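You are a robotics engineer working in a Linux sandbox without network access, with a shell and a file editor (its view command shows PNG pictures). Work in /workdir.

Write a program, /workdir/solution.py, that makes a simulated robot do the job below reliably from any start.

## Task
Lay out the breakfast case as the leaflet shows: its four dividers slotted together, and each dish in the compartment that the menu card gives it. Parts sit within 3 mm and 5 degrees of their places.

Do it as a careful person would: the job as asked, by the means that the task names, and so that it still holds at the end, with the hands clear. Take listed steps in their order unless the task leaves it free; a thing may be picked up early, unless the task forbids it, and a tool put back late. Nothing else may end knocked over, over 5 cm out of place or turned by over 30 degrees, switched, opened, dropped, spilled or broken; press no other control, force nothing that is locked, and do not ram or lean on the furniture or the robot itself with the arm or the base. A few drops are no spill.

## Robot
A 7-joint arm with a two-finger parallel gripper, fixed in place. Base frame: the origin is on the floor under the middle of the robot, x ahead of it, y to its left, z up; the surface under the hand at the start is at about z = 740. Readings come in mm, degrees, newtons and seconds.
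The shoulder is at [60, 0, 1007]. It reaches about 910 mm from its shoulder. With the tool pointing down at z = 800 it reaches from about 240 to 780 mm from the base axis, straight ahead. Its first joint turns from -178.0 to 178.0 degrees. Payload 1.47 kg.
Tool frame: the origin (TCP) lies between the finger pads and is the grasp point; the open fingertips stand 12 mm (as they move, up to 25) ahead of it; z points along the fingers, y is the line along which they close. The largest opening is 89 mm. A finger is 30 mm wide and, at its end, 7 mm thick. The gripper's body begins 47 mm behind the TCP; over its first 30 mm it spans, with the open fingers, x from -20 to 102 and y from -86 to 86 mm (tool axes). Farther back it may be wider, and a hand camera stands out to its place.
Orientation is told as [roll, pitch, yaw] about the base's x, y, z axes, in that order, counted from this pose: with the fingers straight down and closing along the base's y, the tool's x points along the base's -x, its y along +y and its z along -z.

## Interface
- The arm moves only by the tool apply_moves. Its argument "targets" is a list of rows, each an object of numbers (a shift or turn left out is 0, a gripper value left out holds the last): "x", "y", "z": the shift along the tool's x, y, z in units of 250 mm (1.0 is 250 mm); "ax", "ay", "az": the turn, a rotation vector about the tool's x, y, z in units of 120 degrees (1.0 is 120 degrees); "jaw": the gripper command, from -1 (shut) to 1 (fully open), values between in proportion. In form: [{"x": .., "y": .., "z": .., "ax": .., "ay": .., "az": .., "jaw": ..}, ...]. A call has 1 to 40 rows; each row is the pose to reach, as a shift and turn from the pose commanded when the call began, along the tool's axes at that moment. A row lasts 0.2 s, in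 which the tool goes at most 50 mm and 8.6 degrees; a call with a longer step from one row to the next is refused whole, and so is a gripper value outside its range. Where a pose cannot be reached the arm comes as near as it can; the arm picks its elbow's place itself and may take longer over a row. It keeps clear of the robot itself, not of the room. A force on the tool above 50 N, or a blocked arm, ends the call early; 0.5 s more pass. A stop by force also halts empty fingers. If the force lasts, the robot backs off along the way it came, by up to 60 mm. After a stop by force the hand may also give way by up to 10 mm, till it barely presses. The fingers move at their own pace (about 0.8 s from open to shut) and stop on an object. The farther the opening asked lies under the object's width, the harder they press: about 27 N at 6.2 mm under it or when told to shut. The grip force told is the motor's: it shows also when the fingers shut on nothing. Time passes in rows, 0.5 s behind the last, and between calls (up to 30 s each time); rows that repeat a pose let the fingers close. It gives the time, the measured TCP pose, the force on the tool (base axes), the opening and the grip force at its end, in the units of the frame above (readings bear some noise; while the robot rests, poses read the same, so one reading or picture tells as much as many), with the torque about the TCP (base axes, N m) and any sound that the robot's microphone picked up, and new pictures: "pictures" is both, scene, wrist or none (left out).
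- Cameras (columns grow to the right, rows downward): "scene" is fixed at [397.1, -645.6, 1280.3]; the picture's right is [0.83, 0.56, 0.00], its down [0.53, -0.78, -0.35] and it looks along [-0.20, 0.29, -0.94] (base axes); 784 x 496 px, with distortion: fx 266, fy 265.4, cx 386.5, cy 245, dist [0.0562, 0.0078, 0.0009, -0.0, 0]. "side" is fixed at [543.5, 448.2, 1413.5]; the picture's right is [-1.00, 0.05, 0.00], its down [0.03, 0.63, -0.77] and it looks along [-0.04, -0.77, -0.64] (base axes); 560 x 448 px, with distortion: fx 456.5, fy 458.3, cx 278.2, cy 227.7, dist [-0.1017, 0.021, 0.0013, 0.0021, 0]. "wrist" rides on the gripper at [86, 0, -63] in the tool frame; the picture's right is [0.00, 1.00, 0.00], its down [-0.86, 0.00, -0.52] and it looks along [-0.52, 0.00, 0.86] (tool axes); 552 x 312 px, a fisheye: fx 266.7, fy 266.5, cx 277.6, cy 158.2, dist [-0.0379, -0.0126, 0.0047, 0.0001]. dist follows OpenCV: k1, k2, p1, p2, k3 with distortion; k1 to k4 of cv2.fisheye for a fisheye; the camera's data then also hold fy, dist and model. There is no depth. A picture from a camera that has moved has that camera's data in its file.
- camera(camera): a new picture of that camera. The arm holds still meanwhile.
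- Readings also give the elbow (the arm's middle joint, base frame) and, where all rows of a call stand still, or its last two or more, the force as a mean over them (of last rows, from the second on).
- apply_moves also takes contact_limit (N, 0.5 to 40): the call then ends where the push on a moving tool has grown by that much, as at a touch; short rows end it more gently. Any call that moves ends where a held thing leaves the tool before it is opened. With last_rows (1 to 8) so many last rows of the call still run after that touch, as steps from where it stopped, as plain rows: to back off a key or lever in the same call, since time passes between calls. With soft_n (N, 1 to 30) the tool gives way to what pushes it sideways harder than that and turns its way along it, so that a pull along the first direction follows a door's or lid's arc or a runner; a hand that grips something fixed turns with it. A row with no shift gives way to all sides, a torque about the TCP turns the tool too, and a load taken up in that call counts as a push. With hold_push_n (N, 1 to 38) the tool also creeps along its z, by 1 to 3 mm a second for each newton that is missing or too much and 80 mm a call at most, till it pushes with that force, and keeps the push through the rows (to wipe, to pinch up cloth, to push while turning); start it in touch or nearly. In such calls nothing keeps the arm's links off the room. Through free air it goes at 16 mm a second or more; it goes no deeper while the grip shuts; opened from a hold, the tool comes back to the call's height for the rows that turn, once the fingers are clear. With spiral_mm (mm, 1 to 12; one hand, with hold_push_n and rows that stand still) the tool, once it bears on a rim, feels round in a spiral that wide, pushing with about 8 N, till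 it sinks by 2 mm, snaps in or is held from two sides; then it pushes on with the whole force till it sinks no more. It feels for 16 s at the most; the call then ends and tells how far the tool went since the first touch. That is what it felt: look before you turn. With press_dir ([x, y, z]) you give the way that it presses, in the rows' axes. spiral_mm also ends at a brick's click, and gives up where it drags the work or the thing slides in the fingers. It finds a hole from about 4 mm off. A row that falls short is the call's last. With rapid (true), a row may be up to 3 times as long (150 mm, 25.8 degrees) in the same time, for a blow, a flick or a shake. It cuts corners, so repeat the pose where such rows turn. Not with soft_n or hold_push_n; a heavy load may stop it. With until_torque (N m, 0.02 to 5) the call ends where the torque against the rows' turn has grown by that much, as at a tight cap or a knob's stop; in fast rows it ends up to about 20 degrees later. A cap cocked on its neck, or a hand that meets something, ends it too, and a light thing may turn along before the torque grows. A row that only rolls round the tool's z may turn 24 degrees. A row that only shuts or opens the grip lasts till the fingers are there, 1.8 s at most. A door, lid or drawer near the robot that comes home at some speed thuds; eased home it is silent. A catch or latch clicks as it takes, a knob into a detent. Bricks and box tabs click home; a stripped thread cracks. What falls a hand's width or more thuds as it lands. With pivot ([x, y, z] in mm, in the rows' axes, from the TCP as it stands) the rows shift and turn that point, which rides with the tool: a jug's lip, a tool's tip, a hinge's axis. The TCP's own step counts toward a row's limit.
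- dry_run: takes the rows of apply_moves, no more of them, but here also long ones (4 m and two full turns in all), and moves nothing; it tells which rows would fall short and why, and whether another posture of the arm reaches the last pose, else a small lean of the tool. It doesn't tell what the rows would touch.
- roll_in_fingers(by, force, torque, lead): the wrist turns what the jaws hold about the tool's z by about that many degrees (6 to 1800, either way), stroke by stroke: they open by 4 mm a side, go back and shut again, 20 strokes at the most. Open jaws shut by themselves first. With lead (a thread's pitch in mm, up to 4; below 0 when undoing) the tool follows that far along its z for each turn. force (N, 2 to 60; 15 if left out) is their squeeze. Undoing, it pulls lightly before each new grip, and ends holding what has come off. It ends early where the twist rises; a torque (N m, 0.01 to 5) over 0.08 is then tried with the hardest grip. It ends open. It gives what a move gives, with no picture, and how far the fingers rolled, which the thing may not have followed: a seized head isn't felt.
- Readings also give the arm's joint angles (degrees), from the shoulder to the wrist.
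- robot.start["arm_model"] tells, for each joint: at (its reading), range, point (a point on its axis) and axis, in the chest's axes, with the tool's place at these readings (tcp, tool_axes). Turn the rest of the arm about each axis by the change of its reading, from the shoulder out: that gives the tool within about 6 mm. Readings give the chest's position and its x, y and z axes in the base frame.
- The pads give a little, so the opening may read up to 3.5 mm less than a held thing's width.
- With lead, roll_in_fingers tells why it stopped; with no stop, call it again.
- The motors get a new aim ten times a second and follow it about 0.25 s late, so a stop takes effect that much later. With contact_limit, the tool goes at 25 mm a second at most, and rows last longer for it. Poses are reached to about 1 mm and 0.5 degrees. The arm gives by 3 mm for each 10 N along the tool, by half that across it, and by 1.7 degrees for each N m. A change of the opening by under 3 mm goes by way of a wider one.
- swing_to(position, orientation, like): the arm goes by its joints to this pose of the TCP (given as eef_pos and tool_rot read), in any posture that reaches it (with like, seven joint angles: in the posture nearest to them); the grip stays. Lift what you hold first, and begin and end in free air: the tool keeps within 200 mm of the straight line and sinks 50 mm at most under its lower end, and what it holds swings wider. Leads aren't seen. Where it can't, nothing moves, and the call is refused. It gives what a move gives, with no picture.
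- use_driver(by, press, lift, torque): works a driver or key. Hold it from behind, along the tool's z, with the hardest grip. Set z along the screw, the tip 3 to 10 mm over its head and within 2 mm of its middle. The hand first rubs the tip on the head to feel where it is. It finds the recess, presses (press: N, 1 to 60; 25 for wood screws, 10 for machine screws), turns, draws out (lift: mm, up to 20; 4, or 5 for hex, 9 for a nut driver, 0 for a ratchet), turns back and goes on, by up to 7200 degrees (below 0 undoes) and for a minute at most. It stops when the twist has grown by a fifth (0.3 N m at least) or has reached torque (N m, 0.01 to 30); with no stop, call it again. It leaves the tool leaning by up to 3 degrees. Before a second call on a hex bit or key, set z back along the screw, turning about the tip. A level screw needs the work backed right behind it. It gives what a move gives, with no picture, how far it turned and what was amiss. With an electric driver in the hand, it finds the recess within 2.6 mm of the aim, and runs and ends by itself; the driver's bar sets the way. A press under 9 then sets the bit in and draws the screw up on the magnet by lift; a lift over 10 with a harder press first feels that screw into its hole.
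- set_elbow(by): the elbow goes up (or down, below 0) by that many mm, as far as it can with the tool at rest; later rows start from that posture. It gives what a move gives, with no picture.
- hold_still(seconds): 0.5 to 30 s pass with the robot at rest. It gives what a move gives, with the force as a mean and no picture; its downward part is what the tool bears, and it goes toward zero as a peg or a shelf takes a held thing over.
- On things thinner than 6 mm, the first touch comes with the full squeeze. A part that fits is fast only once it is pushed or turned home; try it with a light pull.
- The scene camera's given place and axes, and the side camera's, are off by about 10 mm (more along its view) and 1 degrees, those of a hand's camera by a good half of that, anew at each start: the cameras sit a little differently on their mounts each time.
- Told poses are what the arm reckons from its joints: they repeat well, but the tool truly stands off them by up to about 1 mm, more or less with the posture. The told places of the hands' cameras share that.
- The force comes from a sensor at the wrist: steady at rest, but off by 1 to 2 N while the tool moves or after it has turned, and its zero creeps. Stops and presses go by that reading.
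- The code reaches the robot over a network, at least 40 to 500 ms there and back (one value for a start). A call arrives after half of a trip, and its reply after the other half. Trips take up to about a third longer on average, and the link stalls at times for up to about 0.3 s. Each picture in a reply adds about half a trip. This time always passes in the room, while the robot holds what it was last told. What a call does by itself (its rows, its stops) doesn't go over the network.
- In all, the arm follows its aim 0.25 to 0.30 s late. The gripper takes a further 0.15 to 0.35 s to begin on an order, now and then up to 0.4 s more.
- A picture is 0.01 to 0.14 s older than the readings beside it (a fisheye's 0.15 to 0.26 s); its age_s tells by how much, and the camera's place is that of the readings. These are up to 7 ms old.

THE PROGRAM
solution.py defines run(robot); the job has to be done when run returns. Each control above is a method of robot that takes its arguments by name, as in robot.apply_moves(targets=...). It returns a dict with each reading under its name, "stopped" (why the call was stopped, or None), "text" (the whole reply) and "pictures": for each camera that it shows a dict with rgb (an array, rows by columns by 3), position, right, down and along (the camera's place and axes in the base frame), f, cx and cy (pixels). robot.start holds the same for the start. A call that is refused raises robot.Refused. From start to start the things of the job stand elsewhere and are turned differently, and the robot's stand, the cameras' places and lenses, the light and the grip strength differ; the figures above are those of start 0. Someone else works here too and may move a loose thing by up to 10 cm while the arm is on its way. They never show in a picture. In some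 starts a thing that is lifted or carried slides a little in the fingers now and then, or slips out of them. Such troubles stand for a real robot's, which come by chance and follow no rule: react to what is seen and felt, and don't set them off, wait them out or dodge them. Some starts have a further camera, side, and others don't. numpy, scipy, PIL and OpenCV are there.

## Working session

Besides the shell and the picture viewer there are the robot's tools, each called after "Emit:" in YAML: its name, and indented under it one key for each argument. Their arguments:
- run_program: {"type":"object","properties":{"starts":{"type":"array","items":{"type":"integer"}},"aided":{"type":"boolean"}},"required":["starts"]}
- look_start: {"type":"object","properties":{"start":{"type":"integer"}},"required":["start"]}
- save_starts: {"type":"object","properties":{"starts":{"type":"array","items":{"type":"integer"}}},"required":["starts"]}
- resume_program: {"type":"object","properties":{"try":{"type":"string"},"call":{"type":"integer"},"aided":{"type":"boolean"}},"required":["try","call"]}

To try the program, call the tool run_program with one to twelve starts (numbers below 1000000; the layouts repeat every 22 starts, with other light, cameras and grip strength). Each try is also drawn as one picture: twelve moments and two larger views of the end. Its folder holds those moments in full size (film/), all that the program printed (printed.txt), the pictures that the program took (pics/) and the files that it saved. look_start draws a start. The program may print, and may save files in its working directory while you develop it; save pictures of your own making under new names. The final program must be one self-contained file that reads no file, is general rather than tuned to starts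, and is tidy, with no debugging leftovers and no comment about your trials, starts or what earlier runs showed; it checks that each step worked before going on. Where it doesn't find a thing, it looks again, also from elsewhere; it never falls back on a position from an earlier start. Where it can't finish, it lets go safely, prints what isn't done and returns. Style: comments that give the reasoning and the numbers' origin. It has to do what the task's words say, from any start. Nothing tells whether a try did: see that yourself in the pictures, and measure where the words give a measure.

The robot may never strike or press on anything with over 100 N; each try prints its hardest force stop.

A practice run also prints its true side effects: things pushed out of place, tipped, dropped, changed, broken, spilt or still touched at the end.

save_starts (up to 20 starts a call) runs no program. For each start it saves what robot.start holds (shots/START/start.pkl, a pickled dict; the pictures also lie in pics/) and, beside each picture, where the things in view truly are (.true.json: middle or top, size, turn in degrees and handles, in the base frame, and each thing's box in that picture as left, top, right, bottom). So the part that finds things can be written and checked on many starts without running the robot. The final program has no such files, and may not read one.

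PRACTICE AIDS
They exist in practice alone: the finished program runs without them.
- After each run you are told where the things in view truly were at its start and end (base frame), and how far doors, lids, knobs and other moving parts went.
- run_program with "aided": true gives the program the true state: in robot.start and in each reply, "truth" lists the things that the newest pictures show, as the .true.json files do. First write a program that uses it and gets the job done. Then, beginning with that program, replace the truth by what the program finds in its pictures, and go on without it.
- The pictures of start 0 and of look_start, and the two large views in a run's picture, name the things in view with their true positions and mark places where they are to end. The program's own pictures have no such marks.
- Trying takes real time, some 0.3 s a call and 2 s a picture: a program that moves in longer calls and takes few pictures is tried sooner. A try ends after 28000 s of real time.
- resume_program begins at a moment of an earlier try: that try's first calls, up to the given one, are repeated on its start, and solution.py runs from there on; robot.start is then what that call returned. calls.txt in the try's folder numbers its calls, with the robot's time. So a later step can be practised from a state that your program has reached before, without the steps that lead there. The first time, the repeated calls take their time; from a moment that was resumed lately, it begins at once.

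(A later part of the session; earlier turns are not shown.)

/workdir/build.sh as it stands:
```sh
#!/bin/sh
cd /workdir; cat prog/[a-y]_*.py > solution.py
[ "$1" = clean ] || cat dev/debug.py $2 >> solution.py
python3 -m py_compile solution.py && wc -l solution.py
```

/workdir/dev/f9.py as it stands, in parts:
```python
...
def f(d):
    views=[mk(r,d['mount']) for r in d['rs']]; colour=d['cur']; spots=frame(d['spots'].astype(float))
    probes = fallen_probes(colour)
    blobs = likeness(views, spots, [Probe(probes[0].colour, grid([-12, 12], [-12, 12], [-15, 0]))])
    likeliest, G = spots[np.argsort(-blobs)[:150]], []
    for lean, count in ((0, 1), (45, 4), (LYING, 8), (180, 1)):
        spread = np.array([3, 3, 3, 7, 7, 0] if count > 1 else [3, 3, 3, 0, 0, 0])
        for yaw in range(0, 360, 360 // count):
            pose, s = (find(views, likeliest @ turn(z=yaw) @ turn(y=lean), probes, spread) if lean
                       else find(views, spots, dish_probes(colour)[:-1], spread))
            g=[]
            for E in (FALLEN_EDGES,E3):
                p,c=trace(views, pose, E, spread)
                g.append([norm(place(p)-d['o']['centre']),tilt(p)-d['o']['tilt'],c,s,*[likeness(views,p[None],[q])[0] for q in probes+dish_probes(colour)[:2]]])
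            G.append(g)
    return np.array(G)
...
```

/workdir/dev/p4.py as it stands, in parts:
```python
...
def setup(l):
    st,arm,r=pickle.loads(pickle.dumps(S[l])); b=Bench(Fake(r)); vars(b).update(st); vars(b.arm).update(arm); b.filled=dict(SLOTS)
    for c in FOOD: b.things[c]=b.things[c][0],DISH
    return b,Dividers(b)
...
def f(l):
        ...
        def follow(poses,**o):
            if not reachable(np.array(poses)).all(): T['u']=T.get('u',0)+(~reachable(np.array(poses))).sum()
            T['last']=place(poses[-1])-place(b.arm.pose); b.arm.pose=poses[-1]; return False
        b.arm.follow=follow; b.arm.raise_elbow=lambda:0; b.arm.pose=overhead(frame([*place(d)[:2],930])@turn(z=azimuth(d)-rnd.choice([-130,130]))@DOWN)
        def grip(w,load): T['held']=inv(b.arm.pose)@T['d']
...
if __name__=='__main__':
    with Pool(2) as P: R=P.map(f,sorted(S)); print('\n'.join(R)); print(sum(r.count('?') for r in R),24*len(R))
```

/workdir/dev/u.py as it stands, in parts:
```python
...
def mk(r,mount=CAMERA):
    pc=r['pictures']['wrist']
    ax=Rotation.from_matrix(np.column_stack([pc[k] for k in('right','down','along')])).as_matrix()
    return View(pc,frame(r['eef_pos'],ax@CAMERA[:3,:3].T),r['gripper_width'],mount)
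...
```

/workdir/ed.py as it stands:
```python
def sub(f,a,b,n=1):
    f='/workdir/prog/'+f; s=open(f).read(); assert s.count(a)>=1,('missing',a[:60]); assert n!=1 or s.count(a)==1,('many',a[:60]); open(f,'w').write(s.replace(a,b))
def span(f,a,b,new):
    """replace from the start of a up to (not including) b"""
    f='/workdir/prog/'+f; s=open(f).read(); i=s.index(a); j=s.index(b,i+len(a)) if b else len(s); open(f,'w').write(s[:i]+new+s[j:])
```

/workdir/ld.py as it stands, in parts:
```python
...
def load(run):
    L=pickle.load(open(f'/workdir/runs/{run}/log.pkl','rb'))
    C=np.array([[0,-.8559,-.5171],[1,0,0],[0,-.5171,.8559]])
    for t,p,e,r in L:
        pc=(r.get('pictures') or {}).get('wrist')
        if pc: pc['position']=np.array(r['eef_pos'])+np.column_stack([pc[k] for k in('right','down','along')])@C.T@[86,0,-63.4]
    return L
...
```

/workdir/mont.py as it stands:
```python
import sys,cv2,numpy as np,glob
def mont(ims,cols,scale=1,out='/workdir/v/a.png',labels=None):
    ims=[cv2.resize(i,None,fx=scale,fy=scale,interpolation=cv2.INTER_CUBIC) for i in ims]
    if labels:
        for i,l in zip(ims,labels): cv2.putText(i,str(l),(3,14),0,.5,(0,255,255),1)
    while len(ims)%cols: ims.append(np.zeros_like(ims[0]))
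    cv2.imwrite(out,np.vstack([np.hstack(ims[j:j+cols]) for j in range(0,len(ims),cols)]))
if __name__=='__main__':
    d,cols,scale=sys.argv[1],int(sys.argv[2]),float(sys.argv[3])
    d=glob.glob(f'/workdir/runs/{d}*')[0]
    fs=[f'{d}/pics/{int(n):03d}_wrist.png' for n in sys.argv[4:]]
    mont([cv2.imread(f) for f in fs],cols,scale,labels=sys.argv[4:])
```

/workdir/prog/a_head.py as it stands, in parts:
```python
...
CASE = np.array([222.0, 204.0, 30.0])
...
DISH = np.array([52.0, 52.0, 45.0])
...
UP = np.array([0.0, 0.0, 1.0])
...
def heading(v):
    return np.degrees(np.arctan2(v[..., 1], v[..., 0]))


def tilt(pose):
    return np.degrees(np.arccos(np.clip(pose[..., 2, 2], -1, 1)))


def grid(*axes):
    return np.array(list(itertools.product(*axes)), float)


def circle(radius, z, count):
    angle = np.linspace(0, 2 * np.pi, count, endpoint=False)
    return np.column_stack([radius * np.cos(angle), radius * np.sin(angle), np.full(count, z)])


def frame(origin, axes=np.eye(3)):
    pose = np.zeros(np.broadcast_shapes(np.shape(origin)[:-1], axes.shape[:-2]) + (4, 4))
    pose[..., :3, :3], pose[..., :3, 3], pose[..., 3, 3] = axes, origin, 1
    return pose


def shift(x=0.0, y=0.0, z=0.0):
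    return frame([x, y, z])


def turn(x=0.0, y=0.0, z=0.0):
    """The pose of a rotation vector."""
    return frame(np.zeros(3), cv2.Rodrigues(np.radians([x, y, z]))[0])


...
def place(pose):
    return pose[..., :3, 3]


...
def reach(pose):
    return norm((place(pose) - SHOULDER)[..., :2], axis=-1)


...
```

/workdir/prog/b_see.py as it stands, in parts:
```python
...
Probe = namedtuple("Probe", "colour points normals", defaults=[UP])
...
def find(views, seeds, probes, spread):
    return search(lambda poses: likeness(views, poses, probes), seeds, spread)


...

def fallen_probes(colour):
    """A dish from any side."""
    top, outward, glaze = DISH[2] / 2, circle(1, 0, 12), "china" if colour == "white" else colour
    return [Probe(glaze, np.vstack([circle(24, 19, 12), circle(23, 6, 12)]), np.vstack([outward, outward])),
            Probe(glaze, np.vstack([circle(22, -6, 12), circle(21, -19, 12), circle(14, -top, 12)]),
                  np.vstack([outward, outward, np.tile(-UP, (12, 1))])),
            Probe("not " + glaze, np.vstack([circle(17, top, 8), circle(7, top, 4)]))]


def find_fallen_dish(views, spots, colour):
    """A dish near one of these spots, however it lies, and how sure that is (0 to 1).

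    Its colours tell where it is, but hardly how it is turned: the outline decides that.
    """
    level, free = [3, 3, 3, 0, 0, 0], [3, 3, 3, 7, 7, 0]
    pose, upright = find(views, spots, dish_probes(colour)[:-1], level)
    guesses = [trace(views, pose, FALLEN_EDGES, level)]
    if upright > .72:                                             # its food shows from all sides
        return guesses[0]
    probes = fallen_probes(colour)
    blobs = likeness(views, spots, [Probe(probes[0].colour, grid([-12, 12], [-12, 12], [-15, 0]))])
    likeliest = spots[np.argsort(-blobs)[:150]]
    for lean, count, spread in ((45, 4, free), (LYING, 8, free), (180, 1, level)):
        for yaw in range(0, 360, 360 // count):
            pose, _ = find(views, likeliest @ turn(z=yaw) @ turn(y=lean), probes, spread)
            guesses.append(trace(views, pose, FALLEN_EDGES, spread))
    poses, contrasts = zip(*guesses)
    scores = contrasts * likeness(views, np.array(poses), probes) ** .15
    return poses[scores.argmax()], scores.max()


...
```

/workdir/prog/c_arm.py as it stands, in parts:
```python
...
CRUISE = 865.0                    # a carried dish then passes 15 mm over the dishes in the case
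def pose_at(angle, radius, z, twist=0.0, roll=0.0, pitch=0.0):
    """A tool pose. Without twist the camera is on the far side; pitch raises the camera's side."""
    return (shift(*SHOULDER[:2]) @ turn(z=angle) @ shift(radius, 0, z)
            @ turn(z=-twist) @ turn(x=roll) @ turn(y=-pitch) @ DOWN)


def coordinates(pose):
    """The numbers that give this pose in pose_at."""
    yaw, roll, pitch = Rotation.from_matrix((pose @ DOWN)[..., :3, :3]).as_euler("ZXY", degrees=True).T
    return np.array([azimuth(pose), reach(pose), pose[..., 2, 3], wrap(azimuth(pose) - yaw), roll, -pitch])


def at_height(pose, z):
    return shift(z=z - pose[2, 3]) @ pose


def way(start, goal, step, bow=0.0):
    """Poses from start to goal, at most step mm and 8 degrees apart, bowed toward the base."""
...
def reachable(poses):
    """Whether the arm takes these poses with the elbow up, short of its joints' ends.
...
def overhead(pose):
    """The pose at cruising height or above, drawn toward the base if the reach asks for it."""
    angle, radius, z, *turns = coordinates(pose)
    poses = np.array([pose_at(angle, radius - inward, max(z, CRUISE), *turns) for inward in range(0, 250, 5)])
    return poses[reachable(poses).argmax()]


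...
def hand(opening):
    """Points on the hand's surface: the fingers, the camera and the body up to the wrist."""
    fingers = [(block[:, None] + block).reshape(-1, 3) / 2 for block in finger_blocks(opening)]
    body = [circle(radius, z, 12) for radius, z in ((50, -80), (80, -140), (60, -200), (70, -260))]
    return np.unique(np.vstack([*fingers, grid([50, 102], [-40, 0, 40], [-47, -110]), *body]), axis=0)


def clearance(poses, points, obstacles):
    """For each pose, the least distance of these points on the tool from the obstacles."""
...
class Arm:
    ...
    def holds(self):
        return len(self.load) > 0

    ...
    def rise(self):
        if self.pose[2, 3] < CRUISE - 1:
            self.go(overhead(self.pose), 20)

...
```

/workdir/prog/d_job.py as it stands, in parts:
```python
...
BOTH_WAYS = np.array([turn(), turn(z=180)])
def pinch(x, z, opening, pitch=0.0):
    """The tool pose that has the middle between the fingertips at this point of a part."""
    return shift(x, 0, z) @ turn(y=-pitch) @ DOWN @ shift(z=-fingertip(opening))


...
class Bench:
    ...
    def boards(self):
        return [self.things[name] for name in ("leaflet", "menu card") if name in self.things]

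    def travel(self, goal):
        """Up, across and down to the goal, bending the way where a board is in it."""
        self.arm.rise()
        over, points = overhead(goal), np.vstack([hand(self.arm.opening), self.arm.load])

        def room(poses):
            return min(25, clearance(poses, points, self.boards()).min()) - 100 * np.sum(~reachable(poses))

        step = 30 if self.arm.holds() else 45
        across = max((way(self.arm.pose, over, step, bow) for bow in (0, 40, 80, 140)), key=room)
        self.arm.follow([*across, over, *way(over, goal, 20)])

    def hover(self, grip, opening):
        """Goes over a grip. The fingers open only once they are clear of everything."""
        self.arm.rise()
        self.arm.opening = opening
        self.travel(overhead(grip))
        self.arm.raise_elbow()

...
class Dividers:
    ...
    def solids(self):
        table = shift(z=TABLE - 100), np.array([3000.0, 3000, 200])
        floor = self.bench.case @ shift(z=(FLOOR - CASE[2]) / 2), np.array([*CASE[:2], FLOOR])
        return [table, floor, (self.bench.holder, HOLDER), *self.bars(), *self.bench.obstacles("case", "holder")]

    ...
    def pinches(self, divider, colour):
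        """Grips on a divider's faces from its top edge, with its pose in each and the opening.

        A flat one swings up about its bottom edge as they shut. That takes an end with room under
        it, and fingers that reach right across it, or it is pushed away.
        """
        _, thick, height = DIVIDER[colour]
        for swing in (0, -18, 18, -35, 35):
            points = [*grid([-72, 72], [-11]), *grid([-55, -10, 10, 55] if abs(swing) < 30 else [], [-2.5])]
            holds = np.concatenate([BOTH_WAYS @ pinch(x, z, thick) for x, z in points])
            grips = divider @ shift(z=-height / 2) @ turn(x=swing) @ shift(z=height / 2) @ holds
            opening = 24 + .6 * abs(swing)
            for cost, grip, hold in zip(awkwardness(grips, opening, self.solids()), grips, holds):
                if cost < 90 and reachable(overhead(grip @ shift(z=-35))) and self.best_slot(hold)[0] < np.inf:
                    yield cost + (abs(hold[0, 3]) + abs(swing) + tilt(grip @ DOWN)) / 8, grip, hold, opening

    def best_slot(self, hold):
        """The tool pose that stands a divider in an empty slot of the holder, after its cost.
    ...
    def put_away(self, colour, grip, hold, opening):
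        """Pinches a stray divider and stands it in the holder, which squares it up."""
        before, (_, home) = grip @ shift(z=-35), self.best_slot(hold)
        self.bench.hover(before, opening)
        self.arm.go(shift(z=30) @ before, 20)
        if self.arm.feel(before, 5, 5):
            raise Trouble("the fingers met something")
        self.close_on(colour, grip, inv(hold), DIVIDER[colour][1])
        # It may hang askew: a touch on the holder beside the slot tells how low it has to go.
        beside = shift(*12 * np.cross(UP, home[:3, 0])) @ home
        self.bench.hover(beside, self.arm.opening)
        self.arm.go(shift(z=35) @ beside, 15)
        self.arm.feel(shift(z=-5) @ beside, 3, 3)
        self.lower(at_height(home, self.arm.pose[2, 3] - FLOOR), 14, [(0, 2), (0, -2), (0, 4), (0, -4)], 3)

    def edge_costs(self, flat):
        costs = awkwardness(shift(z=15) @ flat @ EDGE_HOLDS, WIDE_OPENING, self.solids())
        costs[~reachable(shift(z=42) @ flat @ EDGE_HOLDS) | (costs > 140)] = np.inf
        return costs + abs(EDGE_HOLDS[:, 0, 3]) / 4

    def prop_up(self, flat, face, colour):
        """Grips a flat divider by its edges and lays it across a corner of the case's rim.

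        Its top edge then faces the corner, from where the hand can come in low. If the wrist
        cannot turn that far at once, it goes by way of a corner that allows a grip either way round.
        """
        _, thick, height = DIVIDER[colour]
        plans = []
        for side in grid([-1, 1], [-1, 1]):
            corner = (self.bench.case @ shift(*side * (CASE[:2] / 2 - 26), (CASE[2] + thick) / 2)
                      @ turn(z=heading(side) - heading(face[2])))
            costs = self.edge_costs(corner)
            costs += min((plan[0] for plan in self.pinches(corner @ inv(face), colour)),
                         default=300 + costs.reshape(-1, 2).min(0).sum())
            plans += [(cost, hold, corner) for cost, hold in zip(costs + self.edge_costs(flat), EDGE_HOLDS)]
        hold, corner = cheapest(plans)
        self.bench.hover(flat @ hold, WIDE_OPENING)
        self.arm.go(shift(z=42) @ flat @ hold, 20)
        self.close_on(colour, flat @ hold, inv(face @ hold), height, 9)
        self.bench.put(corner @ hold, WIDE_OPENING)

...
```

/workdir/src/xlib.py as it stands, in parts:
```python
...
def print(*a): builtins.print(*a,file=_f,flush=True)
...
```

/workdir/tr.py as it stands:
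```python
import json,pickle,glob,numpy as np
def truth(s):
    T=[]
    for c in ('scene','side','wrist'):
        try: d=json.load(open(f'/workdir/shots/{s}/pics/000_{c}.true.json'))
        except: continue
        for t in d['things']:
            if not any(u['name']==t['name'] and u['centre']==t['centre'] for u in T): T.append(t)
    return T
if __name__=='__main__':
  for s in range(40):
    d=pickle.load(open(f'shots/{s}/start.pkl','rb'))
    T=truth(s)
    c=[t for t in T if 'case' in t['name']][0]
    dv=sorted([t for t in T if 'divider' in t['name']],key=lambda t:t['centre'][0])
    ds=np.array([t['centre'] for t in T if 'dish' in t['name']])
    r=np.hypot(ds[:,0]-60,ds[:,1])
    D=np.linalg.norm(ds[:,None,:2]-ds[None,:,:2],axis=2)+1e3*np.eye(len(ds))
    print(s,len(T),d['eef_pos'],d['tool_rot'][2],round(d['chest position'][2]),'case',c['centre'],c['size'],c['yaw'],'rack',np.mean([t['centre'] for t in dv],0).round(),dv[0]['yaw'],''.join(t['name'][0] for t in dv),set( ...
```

```bash
cd /workdir/dev && cat > p5.py <<'E'
from p4 import *
for l in (3,13,15,17,18):
    b,dv=setup(l); del b.filled[-78]; face=turn(x=90)
    for side in grid([-1, 1], [-1, 1]):
        corner = (b.case @ shift(*side * (CASE[:2] / 2 - 26), 18) @ turn(z=heading(side) - heading(face[2])))
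        g=corner@inv(face)@shift(z=-13)@np.array([turn(x=35),turn(x=-35)])@shift(z=13); H=np.concatenate([BOTH_WAYS@pinch(x,-11,6) for x in(-72,72)]); g=g[g[:,2,2].argmax()]@H
        if reach(corner)<reach(b.case): print(l,int(reach(corner)),coordinates(g)[3].round(),reachable(g)*1,clearance(g,hand(45),dv.solids()).round(),[round(min(dv.best_slot(h)[0],999)) for h in H],[k for k,o in b.things.items() if k!='case' and clearance(g,hand(45),[o]).min()<3])
E
python3 p5.py; grep -n -A12 'def fk\|def ik' ../reach.py | head -60
```

```text
3 521 [-29. 158. -22. 151.] [0 1 1 0] [ 8. -1. -1.  8.] [0, 0, 0, 0] ['holder']
3 492 [-141.   51. -129.   39.] [0 0 0 0] [-3. -3.  4. -3.] [0, 0, 0, 0] ['green', 'teal']
13 523 [-29. 158. -22. 151.] [0 1 1 0] [ 8. -5. -5.  8.] [1, 1, 1, 1] ['holder']
13 494 [-141.   51. -129.   39.] [0 0 0 0] [-19.   0.   4. -19.] [1, 1, 1, 1] ['blue', 'teal']
15 491 [-31. 156. -24. 149.] [0 1 1 0] [-20.  -2.  -2. -20.] [2, 2, 1, 1] ['holder', 'green']
15 470 [-144.   48. -132.   36.] [0 0 0 0] [  8. -18. -18.   8.] [2, 2, 1, 1] ['teal']
17 576 [ -7. 175.  -5. 173.] [1 0 1 1] [-10.  -5.  -5. -10.] [2, 2, 1, 1] ['holder', 'orange']
17 490 [-121.   75. -105.   59.] [0 0 0 0] [5. 8. 8. 5.] [2, 2, 1, 1] []
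18 605 [-29. 157. -23. 151.] [0 0 1 0] [-1. -5. -5. -1.] [1, 1, 0, 0] ['holder', 'blue']
18 575 [-139.   52. -128.   41.] [0 0 0 0] [ -9. -20. -20.  -9.] [1, 1, 0, 0] ['pink', 'white', 'teal']
```

```bash
cd /workdir && python3 - <<'E'
from ed import *
sub('d_job.py','''        for side in grid([-1, 1], [-1, 1]):
            corner''','''        for side, skew in itertools.product(grid([-1, 1], [-1, 1]), (0, -15, 15, -30, 30)):
            corner''')
sub('d_job.py','@ turn(z=heading(side) - heading(face[2])))','@ turn(z=heading(side) - heading(face[2]) + skew))')
sub('d_job.py','costs = self.edge_costs(corner)\n','costs = self.edge_costs(corner) + abs(skew) / 3\n')
E
cd dev; sed -i "s/print('\\\\n'.join(R))/print('\\\\n'.join(r.replace(' pA ',' ').replace(' pA ',' ').replace(' A ',' ').replace(' A ',' ')[:200] for r in R))/" p4.py; time python3 p4.py
```

```text
0: pA pA ppA ppA A pA
1: pA pA pA
2: pA pA spA pA A!16 pA
3: A!8 pA!12 pA!12 pA!11 spA pA!11 pA!12 pA
4: spA spA ?slide(11 k3 h [-2, 95, 11] y179 r90 R817) pA A!7 A
5: spA pA!17 pA!17 pA!17 pA!17 ppA pA!17 pA!17 ppA pA!17
6: spA A A!19 A
7: spA!29 spA!12 pA!12 pA pA pA pA!12
12: pA pA pA pA
13: ppA ppA pA ppA ppA pA ppA
14: pA pA A pA
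15: pA!14 pA!14 spA!14 pA!14 pA!14 pA!14 pA!14 pA!14 pA!14 pA!14 pA!14 pA!14 pA!14 A
16: spA ppA pA pA ppA A!8 spA ppA
17: ppA ppA ppA pA!15 ppA pA!15 ppA spA pA
18: ppA ppA pA ppA ppA pA pA
19: pA pA pA A
20: spA pA pA pA A!8 spA A
21: pA pA pA pA A
1 432
real	2m11.801s
user	4m10.805s
sys	0m0.102s
```

```bash
cd /workdir/dev && sed -i "s/^            T\['last'\]/            if os.environ.get('V') and not reachable(np.array(poses)).all(): print(l,coordinates(b.arm.pose).round(),coordinates(poses[-1]).round(),''.join(map(str,reachable(np.array(poses))*1)))\n&/; s/P.map(f,sorted(S))/P.map(f,list(map(int,sys.argv[1:])) or sorted(S))/" p4.py; V=1 python3 -u p4.py 2 3 5 15 7 16 | grep '^[0-9]* \[' | sed -E 's/ +/ /g; s/\.//g' | awk '!s[$1 $NF]++' | head -20
```

```text
3 [ 23 657 865 -13 -18 -14] [ 23 667 855 -13 -18 -14] 0
3 [ 23 667 855 -13 -18 -14] [ 23 667 825 -13 -18 -14] 0000000
3 [ 1 492 865 15 0 -0] [ -1 413 865 -167 -55 0] 11111111111110000000111111
3 [ 2 421 865 -163 -55 0] [ 45 677 865 -24 -0 -0] 1000001111111111
3 [ 3 439 865 17 -0 -0] [ -1 413 865 -167 -55 -0] 11111111111111000000111111
2 [ 8 518 930 -130 -0 -0] [ 7 586 865 162 -55 6] 1111111111111111111111111111111110000111
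2 [ 7 586 865 162 -55 6] [ 7 601 837 162 -55 6] 00
2 [ 7 601 837 162 -55 6] [ 7 601 807 162 -55 6] 0000000
2 [ 7 601 807 162 -55 6] [ 10 589 787 164 -55 6] 000111111
5 [ 36 706 865 128 -0 -0] [ 36 721 810 128 -0 -0] 1000
5 [ 36 721 810 128 -0 -0] [ 36 721 770 128 -0 -0] 00000000000000
15 [ 3 471 865 27 -0 0] [ -4 522 865 -160 -55 -0] 11111111111100000000001111
15 [ -1 533 865 -158 -55 -0] [ 38 444 865 -70 -0 -0] 000011111111
7 [ 34 557 865 150 -0 -0] [ 41 557 865 157 55 -0] 000000111
7 [ 41 557 865 157 55 -0] [ 41 617 838 157 55 -0] 0000
7 [ 41 617 838 157 55 -0] [ 41 617 808 157 55 -0] 0000000
7 [ 41 617 808 157 55 -0] [ 38 629 788 154 55 0] 001111111
7 [ 38 554 865 154 55 0] [ 50 623 865 -15 -0 -0] 00000000001111111111111111
7 [ 9 592 865 -25 55 -0] [ 9 602 838 -25 55 -0] 00
7 [ 9 602 808 -25 55 -0] [ 11 590 788 -23 55 -0] 000111111
```

```bash
cd /workdir && python3 - <<'E'
from ed import *
span('d_job.py','''    def travel(self, goal):''','''    def hover(self''','''    def travel(self, goal):
        """Up, across and down to the goal.

        The way bends where a board is in it, and the hand is levelled meanwhile if the wrist needs it.
        """
        self.arm.rise()
        ends, points = [self.arm.pose, overhead(goal)], np.vstack([hand(self.arm.opening), self.arm.load])
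        levelled = [overhead(pose_at(*coordinates(end)[:4])) for end in ends]

        def room(poses):
            return min(25, clearance(poses, points, self.boards()).min()) - 100 * np.sum(~reachable(poses))

        step = 30 if self.arm.holds() else 45
        across = max((np.concatenate([way(*leg, step, bow) for leg in zip(stops, stops[1:])])
                      for stops in (ends, [ends[0], *levelled, ends[1]]) for bow in (0, 40, 80, 140)), key=room)
        self.arm.follow([*across, ends[1], *way(ends[1], goal, 20)])

''')
sub('d_job.py','''                if cost < 90 and reachable(overhead(grip @ shift(z=-35))) and self.best_slot(hold)[0] < np.inf:
''','''                approach = np.array([at_height(grip @ shift(z=-35), z) for z in (grip[2, 3], CRUISE)])
                if cost < 90 and reachable(approach).all() and self.best_slot(hold)[0] < np.inf:
''')
sub('d_job.py','''        beside = shift(*12 * np.cross(UP, home[:3, 0])) @ home
''','''        beside = min((shift(*aside * self.bench.holder[:3, 1]) @ home for aside in (-12, 12)), key=reach)
''')
E
cd dev; V=1 python3 -u p4.py > /tmp/o.txt;  grep '^[0-9]* \[' /tmp/o.txt | sed -E 's/ +/ /g; s/\.//g' | awk '!s[$1 $NF]++' | head -20; grep '?\|^[0-9]* 432' /tmp/o.txt; python3 mkd.py; sed -i 's/for E in (FALLEN_EDGES,E3)/for E in (FALLEN_EDGES,)/' f9.py; python3 f9.py
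```

```text
3 [ 1 492 865 15 0 -0] [ -1 413 865 -167 -55 0] 11111111111110000000111111
3 [ 2 421 865 -163 -55 0] [ 45 677 865 -24 -0 -0] 1000001111111111
3 [ 3 439 865 17 -0 -0] [ -1 413 865 -167 -55 -0] 11111111111111000000111111
6 [ 39 421 865 -15 -55 -0] [ 35 617 865 151 -0 -0] 1111111111111111111111000
6 [ 35 617 865 151 -0 -0] [ 35 617 810 151 -0 -0] 0000
6 [ 35 617 810 151 -0 -0] [ 35 617 770 151 -0 -0] 00000000000000
6 [ 14 462 930 130 -0 -0] [ 10 537 865 -179 -55 6] 1111111111111111111111111111111111110000000011111
6 [ 13 535 865 -176 -55 6] [ 44 573 865 -20 -0 -0] 00000001111111111111
15 [ 3 471 865 27 -0 0] [ -4 522 865 -160 -55 -0] 111111111111111111111100000000111
15 [ -1 533 865 -158 -55 -0] [ 38 444 865 -70 -0 -0] 000011111111
4: spA spA ?slide(11 k3 h [-2, 95, 11] y179 r90 R817) pA A
1 432
115
```

```bash
cd /workdir/dev && cat > f10.py <<'E'
import pickle,numpy as np
np.set_printoptions(suppress=True,linewidth=200)
C=pickle.load(open('dishcases.pkl','rb')); r=np.array(pickle.load(open('f9.pkl','rb')))[:,:,0]
ok=(r[...,0]<4.5)&(abs(r[...,1])<10); bad=(r[...,0]>8)|(abs(r[...,1])>20)
print('any',ok.any(1).sum(),len(C),np.flatnonzero(~ok.any(1)))
c,g1,g2,ng,rim,food=r[...,2],r[...,4],r[...,5],r[...,6],r[...,7],r[...,8]
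for nm,s in dict(old=c*(g1*g2*ng)**.05,merge=c*((g1+g2)/2*ng)**.075,merge1=c*((g1+g2)/2*ng)**.05,merge2=c*((g1+g2)/2*ng)**.1,m3=c*(g1*(g1+g2)/2*ng)**.05,m4=c*(g1*(g1+g2)/2*ng)**.075,lin=c*(.7+.3*(g1*g2*ng)**.33),lin2=c*(.6+.4*((g1+g2)/2*ng)**.5)).items():
    k=s.argmax(1); good=ok[np.arange(len(C)),k]; m=np.where(ok,s,0).max(1)/np.where(bad,s,0).max(1)
    print(nm,good.sum(),np.flatnonzero(~good&ok.any(1)),'minscore',np.sort(s.max(1)[good])[:3].round(2),'margin',np.sort(m[good])[:5].round(2),'false',s.max(1)[~ok.any(1)].round(2))
for i in np.flatnonzero(~ok.any(1)):
    d=C[i]; print(i,d['id'],d['cur'],d['o']['centre'],d['o']['tilt'],r[i,s[i].argmax(),:4].round(2))
E
python3 f10.py
```

```text
any 113 115 [ 24 112]
old 109 [72 73 78 89] minscore [0.49 0.51 0.53] margin [1.01 1.03 1.04 1.04 1.07] false [0.48 0.64]
merge 113 [] minscore [0.48 0.52 0.54] margin [1.   1.03 1.06 1.07 1.08] false [0.5  0.65]
merge1 113 [] minscore [0.5  0.53 0.54] margin [1.02 1.06 1.06 1.07 1.07] false [0.52 0.67]
merge2 111 [ 5 89] minscore [0.46 0.51 0.53] margin [1.06 1.07 1.07 1.07 1.07] false [0.48 0.64]
m3 113 [] minscore [0.49 0.52 0.53] margin [1.03 1.07 1.08 1.09 1.11] false [0.48 0.65]
m4 113 [] minscore [0.46 0.5  0.51] margin [1.02 1.03 1.06 1.11 1.12] false [0.45 0.62]
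lin 111 [73 89] minscore [0.46 0.49 0.5 ] margin [1.   1.   1.01 1.02 1.03] false [0.45 0.61]
lin2 111 [ 5 89] minscore [0.42 0.49 0.49] margin [1.04 1.04 1.05 1.05 1.06] false [0.44 0.6 ]
24 ('012_start76', 287) white [588.0, -102.0, 762.0] 180 [ 232.62 -180.      0.56    0.54]
112 ('017_start116', 744) orange [508.0, 140.0, 778.0] 32 [  7.16 -32.     0.7    0.77]
```

```bash
cd /workdir && python3 - <<'E'
from ed import *
span('b_see.py','''def fallen_probes(colour):''','''def find_fallen_dish''','''def fallen_probes(colour):
    """A dish from any side; its lower half may be hidden in a compartment."""
    top, glaze = DISH[2] / 2, "china" if colour == "white" else colour
    rings = ((24, 19), (23, 6), (22, -6), (21, -19), (14, -top))
    points = np.vstack([circle(radius, z, 12) for radius, z in rings])
    normals = np.vstack([circle(1, 0, 12)] * 4 + [-UP] * 12)
    return [Probe(glaze, points[:24], normals[:24]), Probe(glaze, points, normals),
            Probe("not " + glaze, np.vstack([circle(17, top, 8), circle(7, top, 4)]))]


''')
sub('b_see.py','''    pose, upright = find(''','''    pose, _ = find(''')
sub('b_see.py','''    if upright > .72:                                             # its food shows from all sides
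        return guesses[0]
''','')
sub('b_see.py','(45, 4, free)','(38, 8, free)')
E
cd dev; cat > f11.py <<'E'
from u import *
from multiprocessing import Pool
C=pickle.load(open('dishcases.pkl','rb'))
def f(i):
    d=C[i]; p,q=find_fallen_dish([mk(r,d['mount']) for r in d['rs']],frame(d['spots'].astype(float)),d['cur'])
    return i,d['cur'],d['o']['tilt'],round(float(q),2),round(norm(place(p)-d['o']['centre'])),round(tilt(p)-d['o']['tilt'])
with Pool(2) as P: R=P.map(f,list(map(int,sys.argv[1:])) or range(len(C)),1)
print(len(R),[r for r in R if r[3]<.52 or r[4]>4 or abs(r[5])>9 or 10<r[2]<70])
E
python3 f11.py; cd ..; ./build.sh dbg dev/drop2.py
```

```text
115 [(24, 'white', 180, 0.48, 233, -180), (34, 'brown', 40, 0.75, 1, -1), (42, 'white', 87, 0.45, 142, -39), (94, 'white', 87, 0.49, 1, -8), (102, 'orange', 34, 0.79, 1, -3), (103, 'orange', 34, 0.79, 1, -1), (112, 'orange', 32, 0.79, 1, -1), (113, 'orange', 32, 0.79, 1, -1)]
1647 solution.py
```

Emit:
run_program:
  starts: [114,115,117,123,127,128]
  aided: true

```text
start 114: the program ran to its end; ended at 854 s after 296 calls; force stops 0; side effects: none; picture: runs/018_start114/film.png
truly, at the start (base frame, mm): black lacquer breakfast case middle [634.0, 109.0, 755.0], turned -88.0 degrees; long red divider middle [579.0, 398.0, 761.0], turned -74.0 degrees; short black divider middle [679.0, 427.0, 761.0], turned -74.0 degrees; long red divider middle [629.0, 412.0, 761.0], turned -74.0 degrees; short black divider middle [729.0, 441.0, 761.0], turned -74.0 degrees; brown dish middle [616.0, -233.0, 762.0], turned 140.0 degrees; white dish middle [527.0, -117.0, 762.0], turned -71.0 degrees; teal dish middle [392.0, 14.0, 762.0], turned 166.0 degrees; yellow dish middle [628.0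, -143.0, 762.0], turned -55.0 degrees; blue dish middle [382.0, 174.0, 762.0], turned 16.0 degrees; pink dish middle [434.0, -129.0, 762.0], turned -103.0 degrees; purple dish middle [421.0, -216.0, 762.0], turned 169.0 degrees; orange dish middle [468.0, -28.0, 762.0], turned -86.0 degrees; green dish middle [569.0, -326.0, 762.0], turned 57.0 degrees; divider holder middle [654.0, 419.0, 748.0], turned -74.0 degrees
truly, at the end (base frame, mm): black lacquer breakfast case middle [634.0, 109.0, 755.0], turned -88.0 degrees; long red divider middle [651.0, 226.0, 782.0], turned -84.0 degrees; short black divider middle [679.0, 427.0, 761.0], turned -74.0 degrees; long red divider middle [629.0, 412.0, 761.0], turned -74.0 degrees; short black divider middle [729.0, 441.0, 761.0], turned -74.0 degrees; brown dish middle [616.0, -233.0, 762.0], turned 140.0 degrees; white dish middle [527.0, -117.0, 762.0], turned -71.0 degrees; teal dish middle [392.0, 14.0, 762.0], turned 166.0 degrees; yellow dish middle [628.0, -143.0, 762.0], turned -55.0 degrees; blue dish middle [382.0, 174.0, 762.0], turned 16.0 degrees; pink dish middle [434.0, -129.0, 762.0], turned -103.0 degrees; purple dish middle [421.0, -216.0, 762.0], turned 169.0 degrees; orange dish middle [468.0, -28.0, 762.0], turned -86.0 degrees; green dish middle [569.0, -326.0, 762.0], turned 57.0 degrees; divider holder middle [654.0, 419.0, 748.0], turned -74.0 degrees; leaflet middle [893.0, 124.0, 873.0], turned -94.0 degrees
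back long divider: DROP
back long divider: it could not be brought back into the holder
back long divider: it could not be brought back into the holder
back long divider: it could not be brought back into the holder
back long divider: it could not be brought back into the holder
back long divider: it could not be brought back into the holder
back long divider: it could not be brought back into the holder
Not done: back long divider, front long divider, right short divider, left short divider, dishes

start 115: the program ran to its end; ended at 12675 s after 4798 calls; force stops 0; side effects: none; picture: runs/018_start115/film.png
truly, at the start (base frame, mm): black lacquer breakfast case middle [620.0, 235.0, 755.0], turned 178.0 degrees; long red divider middle [529.0, 508.0, 761.0], turned -91.0 degrees; short black divider middle [633.0, 505.0, 761.0], turned -91.0 degrees; long red divider middle [581.0, 506.0, 761.0], turned -91.0 degrees; short black divider middle [685.0, 504.0, 761.0], turned -91.0 degrees; brown dish middle [604.0, -128.0, 762.0], turned -106.0 degrees; white dish middle [580.0, -222.0, 762.0], turned 144.0 degrees; teal dish middle [400.0, 48.0, 762.0], turned -42.0 degrees; yellow dish middle [722.0, -41.0, 762.0], turned -1.0 degrees; blue dish middle [416.0, 246.0, 762.0], turned -150.0 degrees; pink dish middle [353.0, -53.0, 762.0], turned 109.0 degrees; purple dish middle [380.0, -166.0, 762.0], turned -65.0 degrees; orange dish middle [706.0, 60.0, 762.0], turned 31.0 degrees; green dish middle [577.0, 60.0, 762.0], turned -147.0 degrees
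truly, at the end (base frame, mm): black lacquer breakfast case middle [621.0, 235.0, 755.0], turned 178.0 degrees; long red divider middle [622.0, 267.0, 761.0], turned 178.0 degrees; short black divider middle [657.0, 233.0, 761.0], turned -92.0 degrees; long red divider middle [620.0, 201.0, 761.0], turned 178.0 degrees; short black divider middle [585.0, 236.0, 761.0], turned 88.0 degrees; brown dish middle [546.0, 172.0, 770.0], turned -46.0 degrees; white dish middle [649.0, 55.0, 765.0], turned -167.0 degrees; teal dish middle [690.0, 168.0, 770.0], turned 6.0 degrees; yellow dish middle [549.0, 237.0, 770.0], turned 40.0 degrees; blue dish middle [621.0, 235.0, 770.0], turned -138.0 degrees; pink dish middle [693.0, 233.0, 770.0], turned 117.0 degrees; purple dish middle [552.0, 304.0, 770.0], turned -6.0 degrees; orange dish middle [624.0, 301.0, 770.0], turned 61.0 degrees; green dish middle [695.0, 297.0, 770.0], turned 39.0 degrees; leaflet middle [872.0, 230.0, 873.0], turned -90.0 degrees; divider holder middle [607.0, 506.0, 748.0], turned -92.0 degrees
front long divider: DROP
left short divider: DROP
green dish: DROP
orange dish: DROP
pink dish: DROP
white dish: DROP
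white dish: it was not found at rest
white dish: it was not found at rest
white dish: it was not found at rest
white dish: it was not found at rest
white dish: it was not found at rest
white dish: it was not found at rest
white dish: it was not found at rest
white dish: it was not found at rest
white dish: it was not found at rest
white dish: it was not found at rest
white dish: it was not found at rest
white dish: it was not found at rest
white dish: it was not found at rest
Not done: white dish

start 117: the program ran to its end; ended at 887 s after 344 calls; force stops 0; side effects: none; picture: runs/018_start117/film.png
truly, at the start (base frame, mm): black lacquer breakfast case middle [612.0, 241.0, 755.0], turned -86.0 degrees; long red divider middle [510.0, 547.0, 761.0], turned -115.0 degrees; short black divider middle [604.0, 503.0, 761.0], turned -115.0 degrees; long red divider middle [557.0, 525.0, 761.0], turned -115.0 degrees; short black divider middle [651.0, 481.0, 761.0], turned -115.0 degrees; brown dish middle [301.0, 2.0, 762.0], turned -8.0 degrees; white dish middle [710.0, 8.0, 762.0], turned 140.0 degrees; teal dish middle [416.0, 67.0, 762.0], turned -65.0 degrees; yellow dish middle [713.0, -98.0, 762.0], turned -111.0 degrees; blue dish middle [562.0, 63.0, 762.0], turned 55.0 degrees; pink dish middle [450.0, 181.0, 762.0], turned 149.0 degrees; purple dish middle [439.0, -28.0, 762.0], turned 96.0 degrees; orange dish middle [663.0, -255.0, 762.0], turned -63.0 degrees; green dish middle [565.0, -137.0, 762.0], turned -116.0 degrees
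truly, at the end (base frame, mm): black lacquer breakfast case middle [613.0, 241.0, 755.0], turned -86.0 degrees; long red divider middle [646.0, 243.0, 761.0], turned -86.0 degrees; short black divider middle [615.0, 205.0, 761.0], turned -176.0 degrees; long red divider middle [580.0, 239.0, 761.0], turned -86.0 degrees; short black divider middle [633.0, 278.0, 778.0], turned -177.0 degrees; brown dish middle [301.0, 2.0, 762.0], turned -8.0 degrees; white dish middle [710.0, 8.0, 762.0], turned 140.0 degrees; teal dish middle [416.0, 67.0, 762.0], turned -65.0 degrees; yellow dish middle [713.0, -98.0, 762.0], turned -111.0 degrees; blue dish middle [562.0, 63.0, 762.0], turned 55.0 degrees; pink dish middle [450.0, 181.0, 762.0], turned 149.0 degrees; purple dish middle [439.0, -28.0, 762.0], turned 96.0 degrees; orange dish middle [663.0, -255.0, 762.0], turned -63.0 degrees; green dish middle [565.0, -137.0, 762.0], turned -116.0 degrees; divider holder middle [580.0, 514.0, 748.0], turned -115.0 degrees; leaflet middle [916.0, 281.0, 873.0], turned -92.0 degrees
back long divider: DROP
left short divider: DROP
left short divider: the fingers did not shut on it
left short divider: it could not be brought back into the holder
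left short divider: it could not be brought back into the holder
left short divider: it could not be brought back into the holder
left short divider: it could not be brought back into the holder
left short divider: it could not be brought back into the holder
Not done: left short divider, dishes

start 123: the program ran to its end; ended at 6722 s after 2651 calls; force stops 0; side effects: none; picture: runs/018_start123/film.png
truly, at the start (base frame, mm): black lacquer breakfast case middle [622.0, 131.0, 755.0], turned 95.0 degrees; long red divider middle [439.0, 361.0, 761.0], turned -90.0 degrees; short black divider middle [543.0, 361.0, 761.0], turned -90.0 degrees; long red divider middle [491.0, 361.0, 761.0], turned -90.0 degrees; short black divider middle [595.0, 361.0, 761.0], turned -90.0 degrees; brown dish middle [513.0, -291.0, 762.0], turned -55.0 degrees; white dish middle [662.0, -266.0, 762.0], turned 25.0 degrees; teal dish middle [508.0, -47.0, 762.0], turned -17.0 degrees; yellow dish middle [352.0, -189.0, 762.0], turned 172.0 degrees; blue dish middle [590.0, -58.0, 762.0], turned 70.0 degrees; pink dish middle [593.0, -159.0, 762.0], turned -177.0 degrees; purple dish middle [360.0, -96.0, 762.0], turned 161.0 degrees; orange dish middle [684.0, -79.0, 762.0], turned 166.0 degrees; green dish middle [410.0, 96.0, 762.0], turned 118.0 degrees; divider holder middle [517.0, 361.0, 748.0], turned -90.0 degrees
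truly, at the end (base frame, mm): black lacquer breakfast case middle [622.0, 131.0, 755.0], turned 95.0 degrees; long red divider middle [655.0, 133.0, 761.0], turned -85.0 degrees; short black divider middle [625.0, 95.0, 761.0], turned 5.0 degrees; long red divider middle [589.0, 128.0, 761.0], turned -85.0 degrees; short black divider middle [619.0, 166.0, 761.0], turned -176.0 degrees; brown dish middle [551.0, 198.0, 770.0], turned -1.0 degrees; white dish middle [727.0, -21.0, 765.0], turned 149.0 degrees; teal dish middle [563.0, 54.0, 770.0], turned -5.0 degrees; yellow dish middle [617.0, 203.0, 770.0], turned 101.0 degrees; blue dish middle [622.0, 131.0, 770.0], turned -10.0 degrees; pink dish middle [628.0, 60.0, 770.0], turned -153.0 degrees; purple dish middle [682.0, 208.0, 770.0], turned 40.0 degrees; orange dish middle [688.0, 137.0, 770.0], turned -141.0 degrees; green dish middle [694.0, 65.0, 770.0], turned 106.0 degrees; divider holder middle [517.0, 361.0, 748.0], turned -90.0 degrees
front long divider: DROP
right short divider: DROP
purple dish: DROP
blue dish: DROP
yellow dish: DROP
white dish: DROP
white dish: it is out of reach
white dish: it is out of reach
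white dish: it is out of reach
white dish: it is out of reach
white dish: it is out of reach
white dish: it is out of reach
white dish: it was not found at rest
white dish: it was not found at rest
white dish: it was not found at rest
white dish: it was not found at rest
white dish: it was not found at rest
white dish: it was not found at rest
white dish: it was not found at rest
Not done: white dish

start 127: the program ran to its end; ended at 1032 s after 434 calls; force stops 0; side effects: none; picture: runs/018_start127/film.png
truly, at the start (base frame, mm): black lacquer breakfast case middle [590.0, 270.0, 755.0], turned -90.0 degrees; long red divider middle [472.0, 506.0, 761.0], turned -62.0 degrees; short black divider middle [564.0, 555.0, 761.0], turned -62.0 degrees; long red divider middle [518.0, 531.0, 761.0], turned -62.0 degrees; short black divider middle [610.0, 579.0, 761.0], turned -62.0 degrees; brown dish middle [398.0, -133.0, 762.0], turned -60.0 degrees; white dish middle [712.0, 5.0, 762.0], turned -72.0 degrees; teal dish middle [521.0, 27.0, 762.0], turned -137.0 degrees; yellow dish middle [672.0, -151.0, 762.0], turned 75.0 degrees; blue dish middle [636.0, 86.0, 762.0], turned -163.0 degrees; pink dish middle [496.0, -96.0, 762.0], turned -77.0 degrees; purple dish middle [368.0, 77.0, 762.0], turned -15.0 degrees; orange dish middle [430.0, 294.0, 762.0], turned -126.0 degrees; green dish middle [590.0, -71.0, 762.0], turned 92.0 degrees
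truly, at the end (base frame, mm): black lacquer breakfast case middle [590.0, 270.0, 755.0], turned -90.0 degrees; long red divider middle [623.0, 270.0, 761.0], turned -90.0 degrees; short black divider middle [475.0, 502.0, 761.0], turned -63.0 degrees; long red divider middle [557.0, 270.0, 761.0], turned -90.0 degrees; short black divider middle [611.0, 579.0, 761.0], turned -63.0 degrees; brown dish middle [398.0, -133.0, 762.0], turned -60.0 degrees; white dish middle [712.0, 5.0, 762.0], turned -72.0 degrees; teal dish middle [521.0, 27.0, 762.0], turned -137.0 degrees; yellow dish middle [672.0, -151.0, 762.0], turned 75.0 degrees; blue dish middle [636.0, 86.0, 762.0], turned -163.0 degrees; pink dish middle [496.0, -96.0, 762.0], turned -77.0 degrees; purple dish middle [368.0, 77.0, 762.0], turned -15.0 degrees; orange dish middle [429.0, 293.0, 762.0], turned -126.0 degrees; green dish middle [590.0, -71.0, 762.0], turned 92.0 degrees; divider holder middle [541.0, 543.0, 748.0], turned -63.0 degrees; leaflet middle [839.0, 307.0, 873.0], turned -98.0 degrees
back long divider: DROP
right short divider: DROP
right short divider: it did not go into its slot
right short divider: it did not go into its slot
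right short divider: its place in the holder stays unclear
right short divider: it did not go into its slot
right short divider: it did not go into its slot
right short divider: it did not go into its slot
Not done: right short divider, left short divider, dishes

start 128: the program ran to its end; ended at 3926 s after 1517 calls; force stops 0; side effects: none; picture: runs/018_start128/film.png
truly, at the start (base frame, mm): black lacquer breakfast case middle [596.0, -385.0, 755.0], turned -135.0 degrees; long red divider middle [656.0, -58.0, 761.0], turned -151.0 degrees; short black divider middle [706.0, -150.0, 761.0], turned -151.0 degrees; long red divider middle [681.0, -104.0, 761.0], turned -151.0 degrees; short black divider middle [731.0, -195.0, 761.0], turned -151.0 degrees; brown dish middle [309.0, -279.0, 762.0], turned 156.0 degrees; white dish middle [405.0, -578.0, 762.0], turned 60.0 degrees; teal dish middle [404.0, -332.0, 762.0], turned -91.0 degrees; yellow dish middle [387.0, -709.0, 762.0], turned -136.0 degrees; blue dish middle [490.0, -242.0, 762.0], turned 4.0 degrees; pink dish middle [435.0, -495.0, 762.0], turned 146.0 degrees; purple dish middle [240.0, -543.0, 762.0], turned 166.0 degrees; orange dish middle [581.0, -635.0, 762.0], turned -24.0 degrees; green dish middle [296.0, -653.0, 762.0], turned -120.0 degrees; divider holder middle [694.0, -127.0, 748.0], turned -151.0 degrees
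truly, at the end (base frame, mm): black lacquer breakfast case middle [596.0, -385.0, 755.0], turned -135.0 degrees; long red divider middle [619.0, -409.0, 761.0], turned -135.0 degrees; short black divider middle [570.0, -411.0, 761.0], turned 135.0 degrees; long red divider middle [572.0, -362.0, 761.0], turned -135.0 degrees; short black divider middle [621.0, -360.0, 761.0], turned 135.0 degrees; brown dish middle [600.0, -289.0, 770.0], turned -160.0 degrees; white dish middle [549.0, -339.0, 770.0], turned 36.0 degrees; teal dish middle [499.0, -391.0, 770.0], turned -86.0 degrees; yellow dish middle [646.0, -334.0, 770.0], turned -76.0 degrees; blue dish middle [596.0, -386.0, 770.0], turned -1.0 degrees; pink dish middle [246.0, -476.0, 763.0], turned 88.0 degrees; purple dish middle [693.0, -381.0, 770.0], turned -118.0 degrees; orange dish middle [643.0, -432.0, 770.0], turned 25.0 degrees; green dish middle [592.0, -483.0, 770.0], turned -97.0 degrees
back long divider: DROP
right short divider: DROP
right short divider: the fingers met something
right short divider: the fingers met something
green dish: DROP
purple dish: DROP
pink dish: DROP
pink dish: it was not found at rest
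pink dish: it is out of reach
pink dish: it is out of reach
pink dish: it is out of reach
pink dish: it is out of reach
pink dish: it is out of reach
teal dish: DROP
pink dish: it was not found at rest
pink dish: it is out of reach
pink dish: it is out of reach
pink dish: it is out of reach
pink dish: it is out of reach
pink dish: it is out of reach
pink dish: it is out of reach
Not done: pink dish
```

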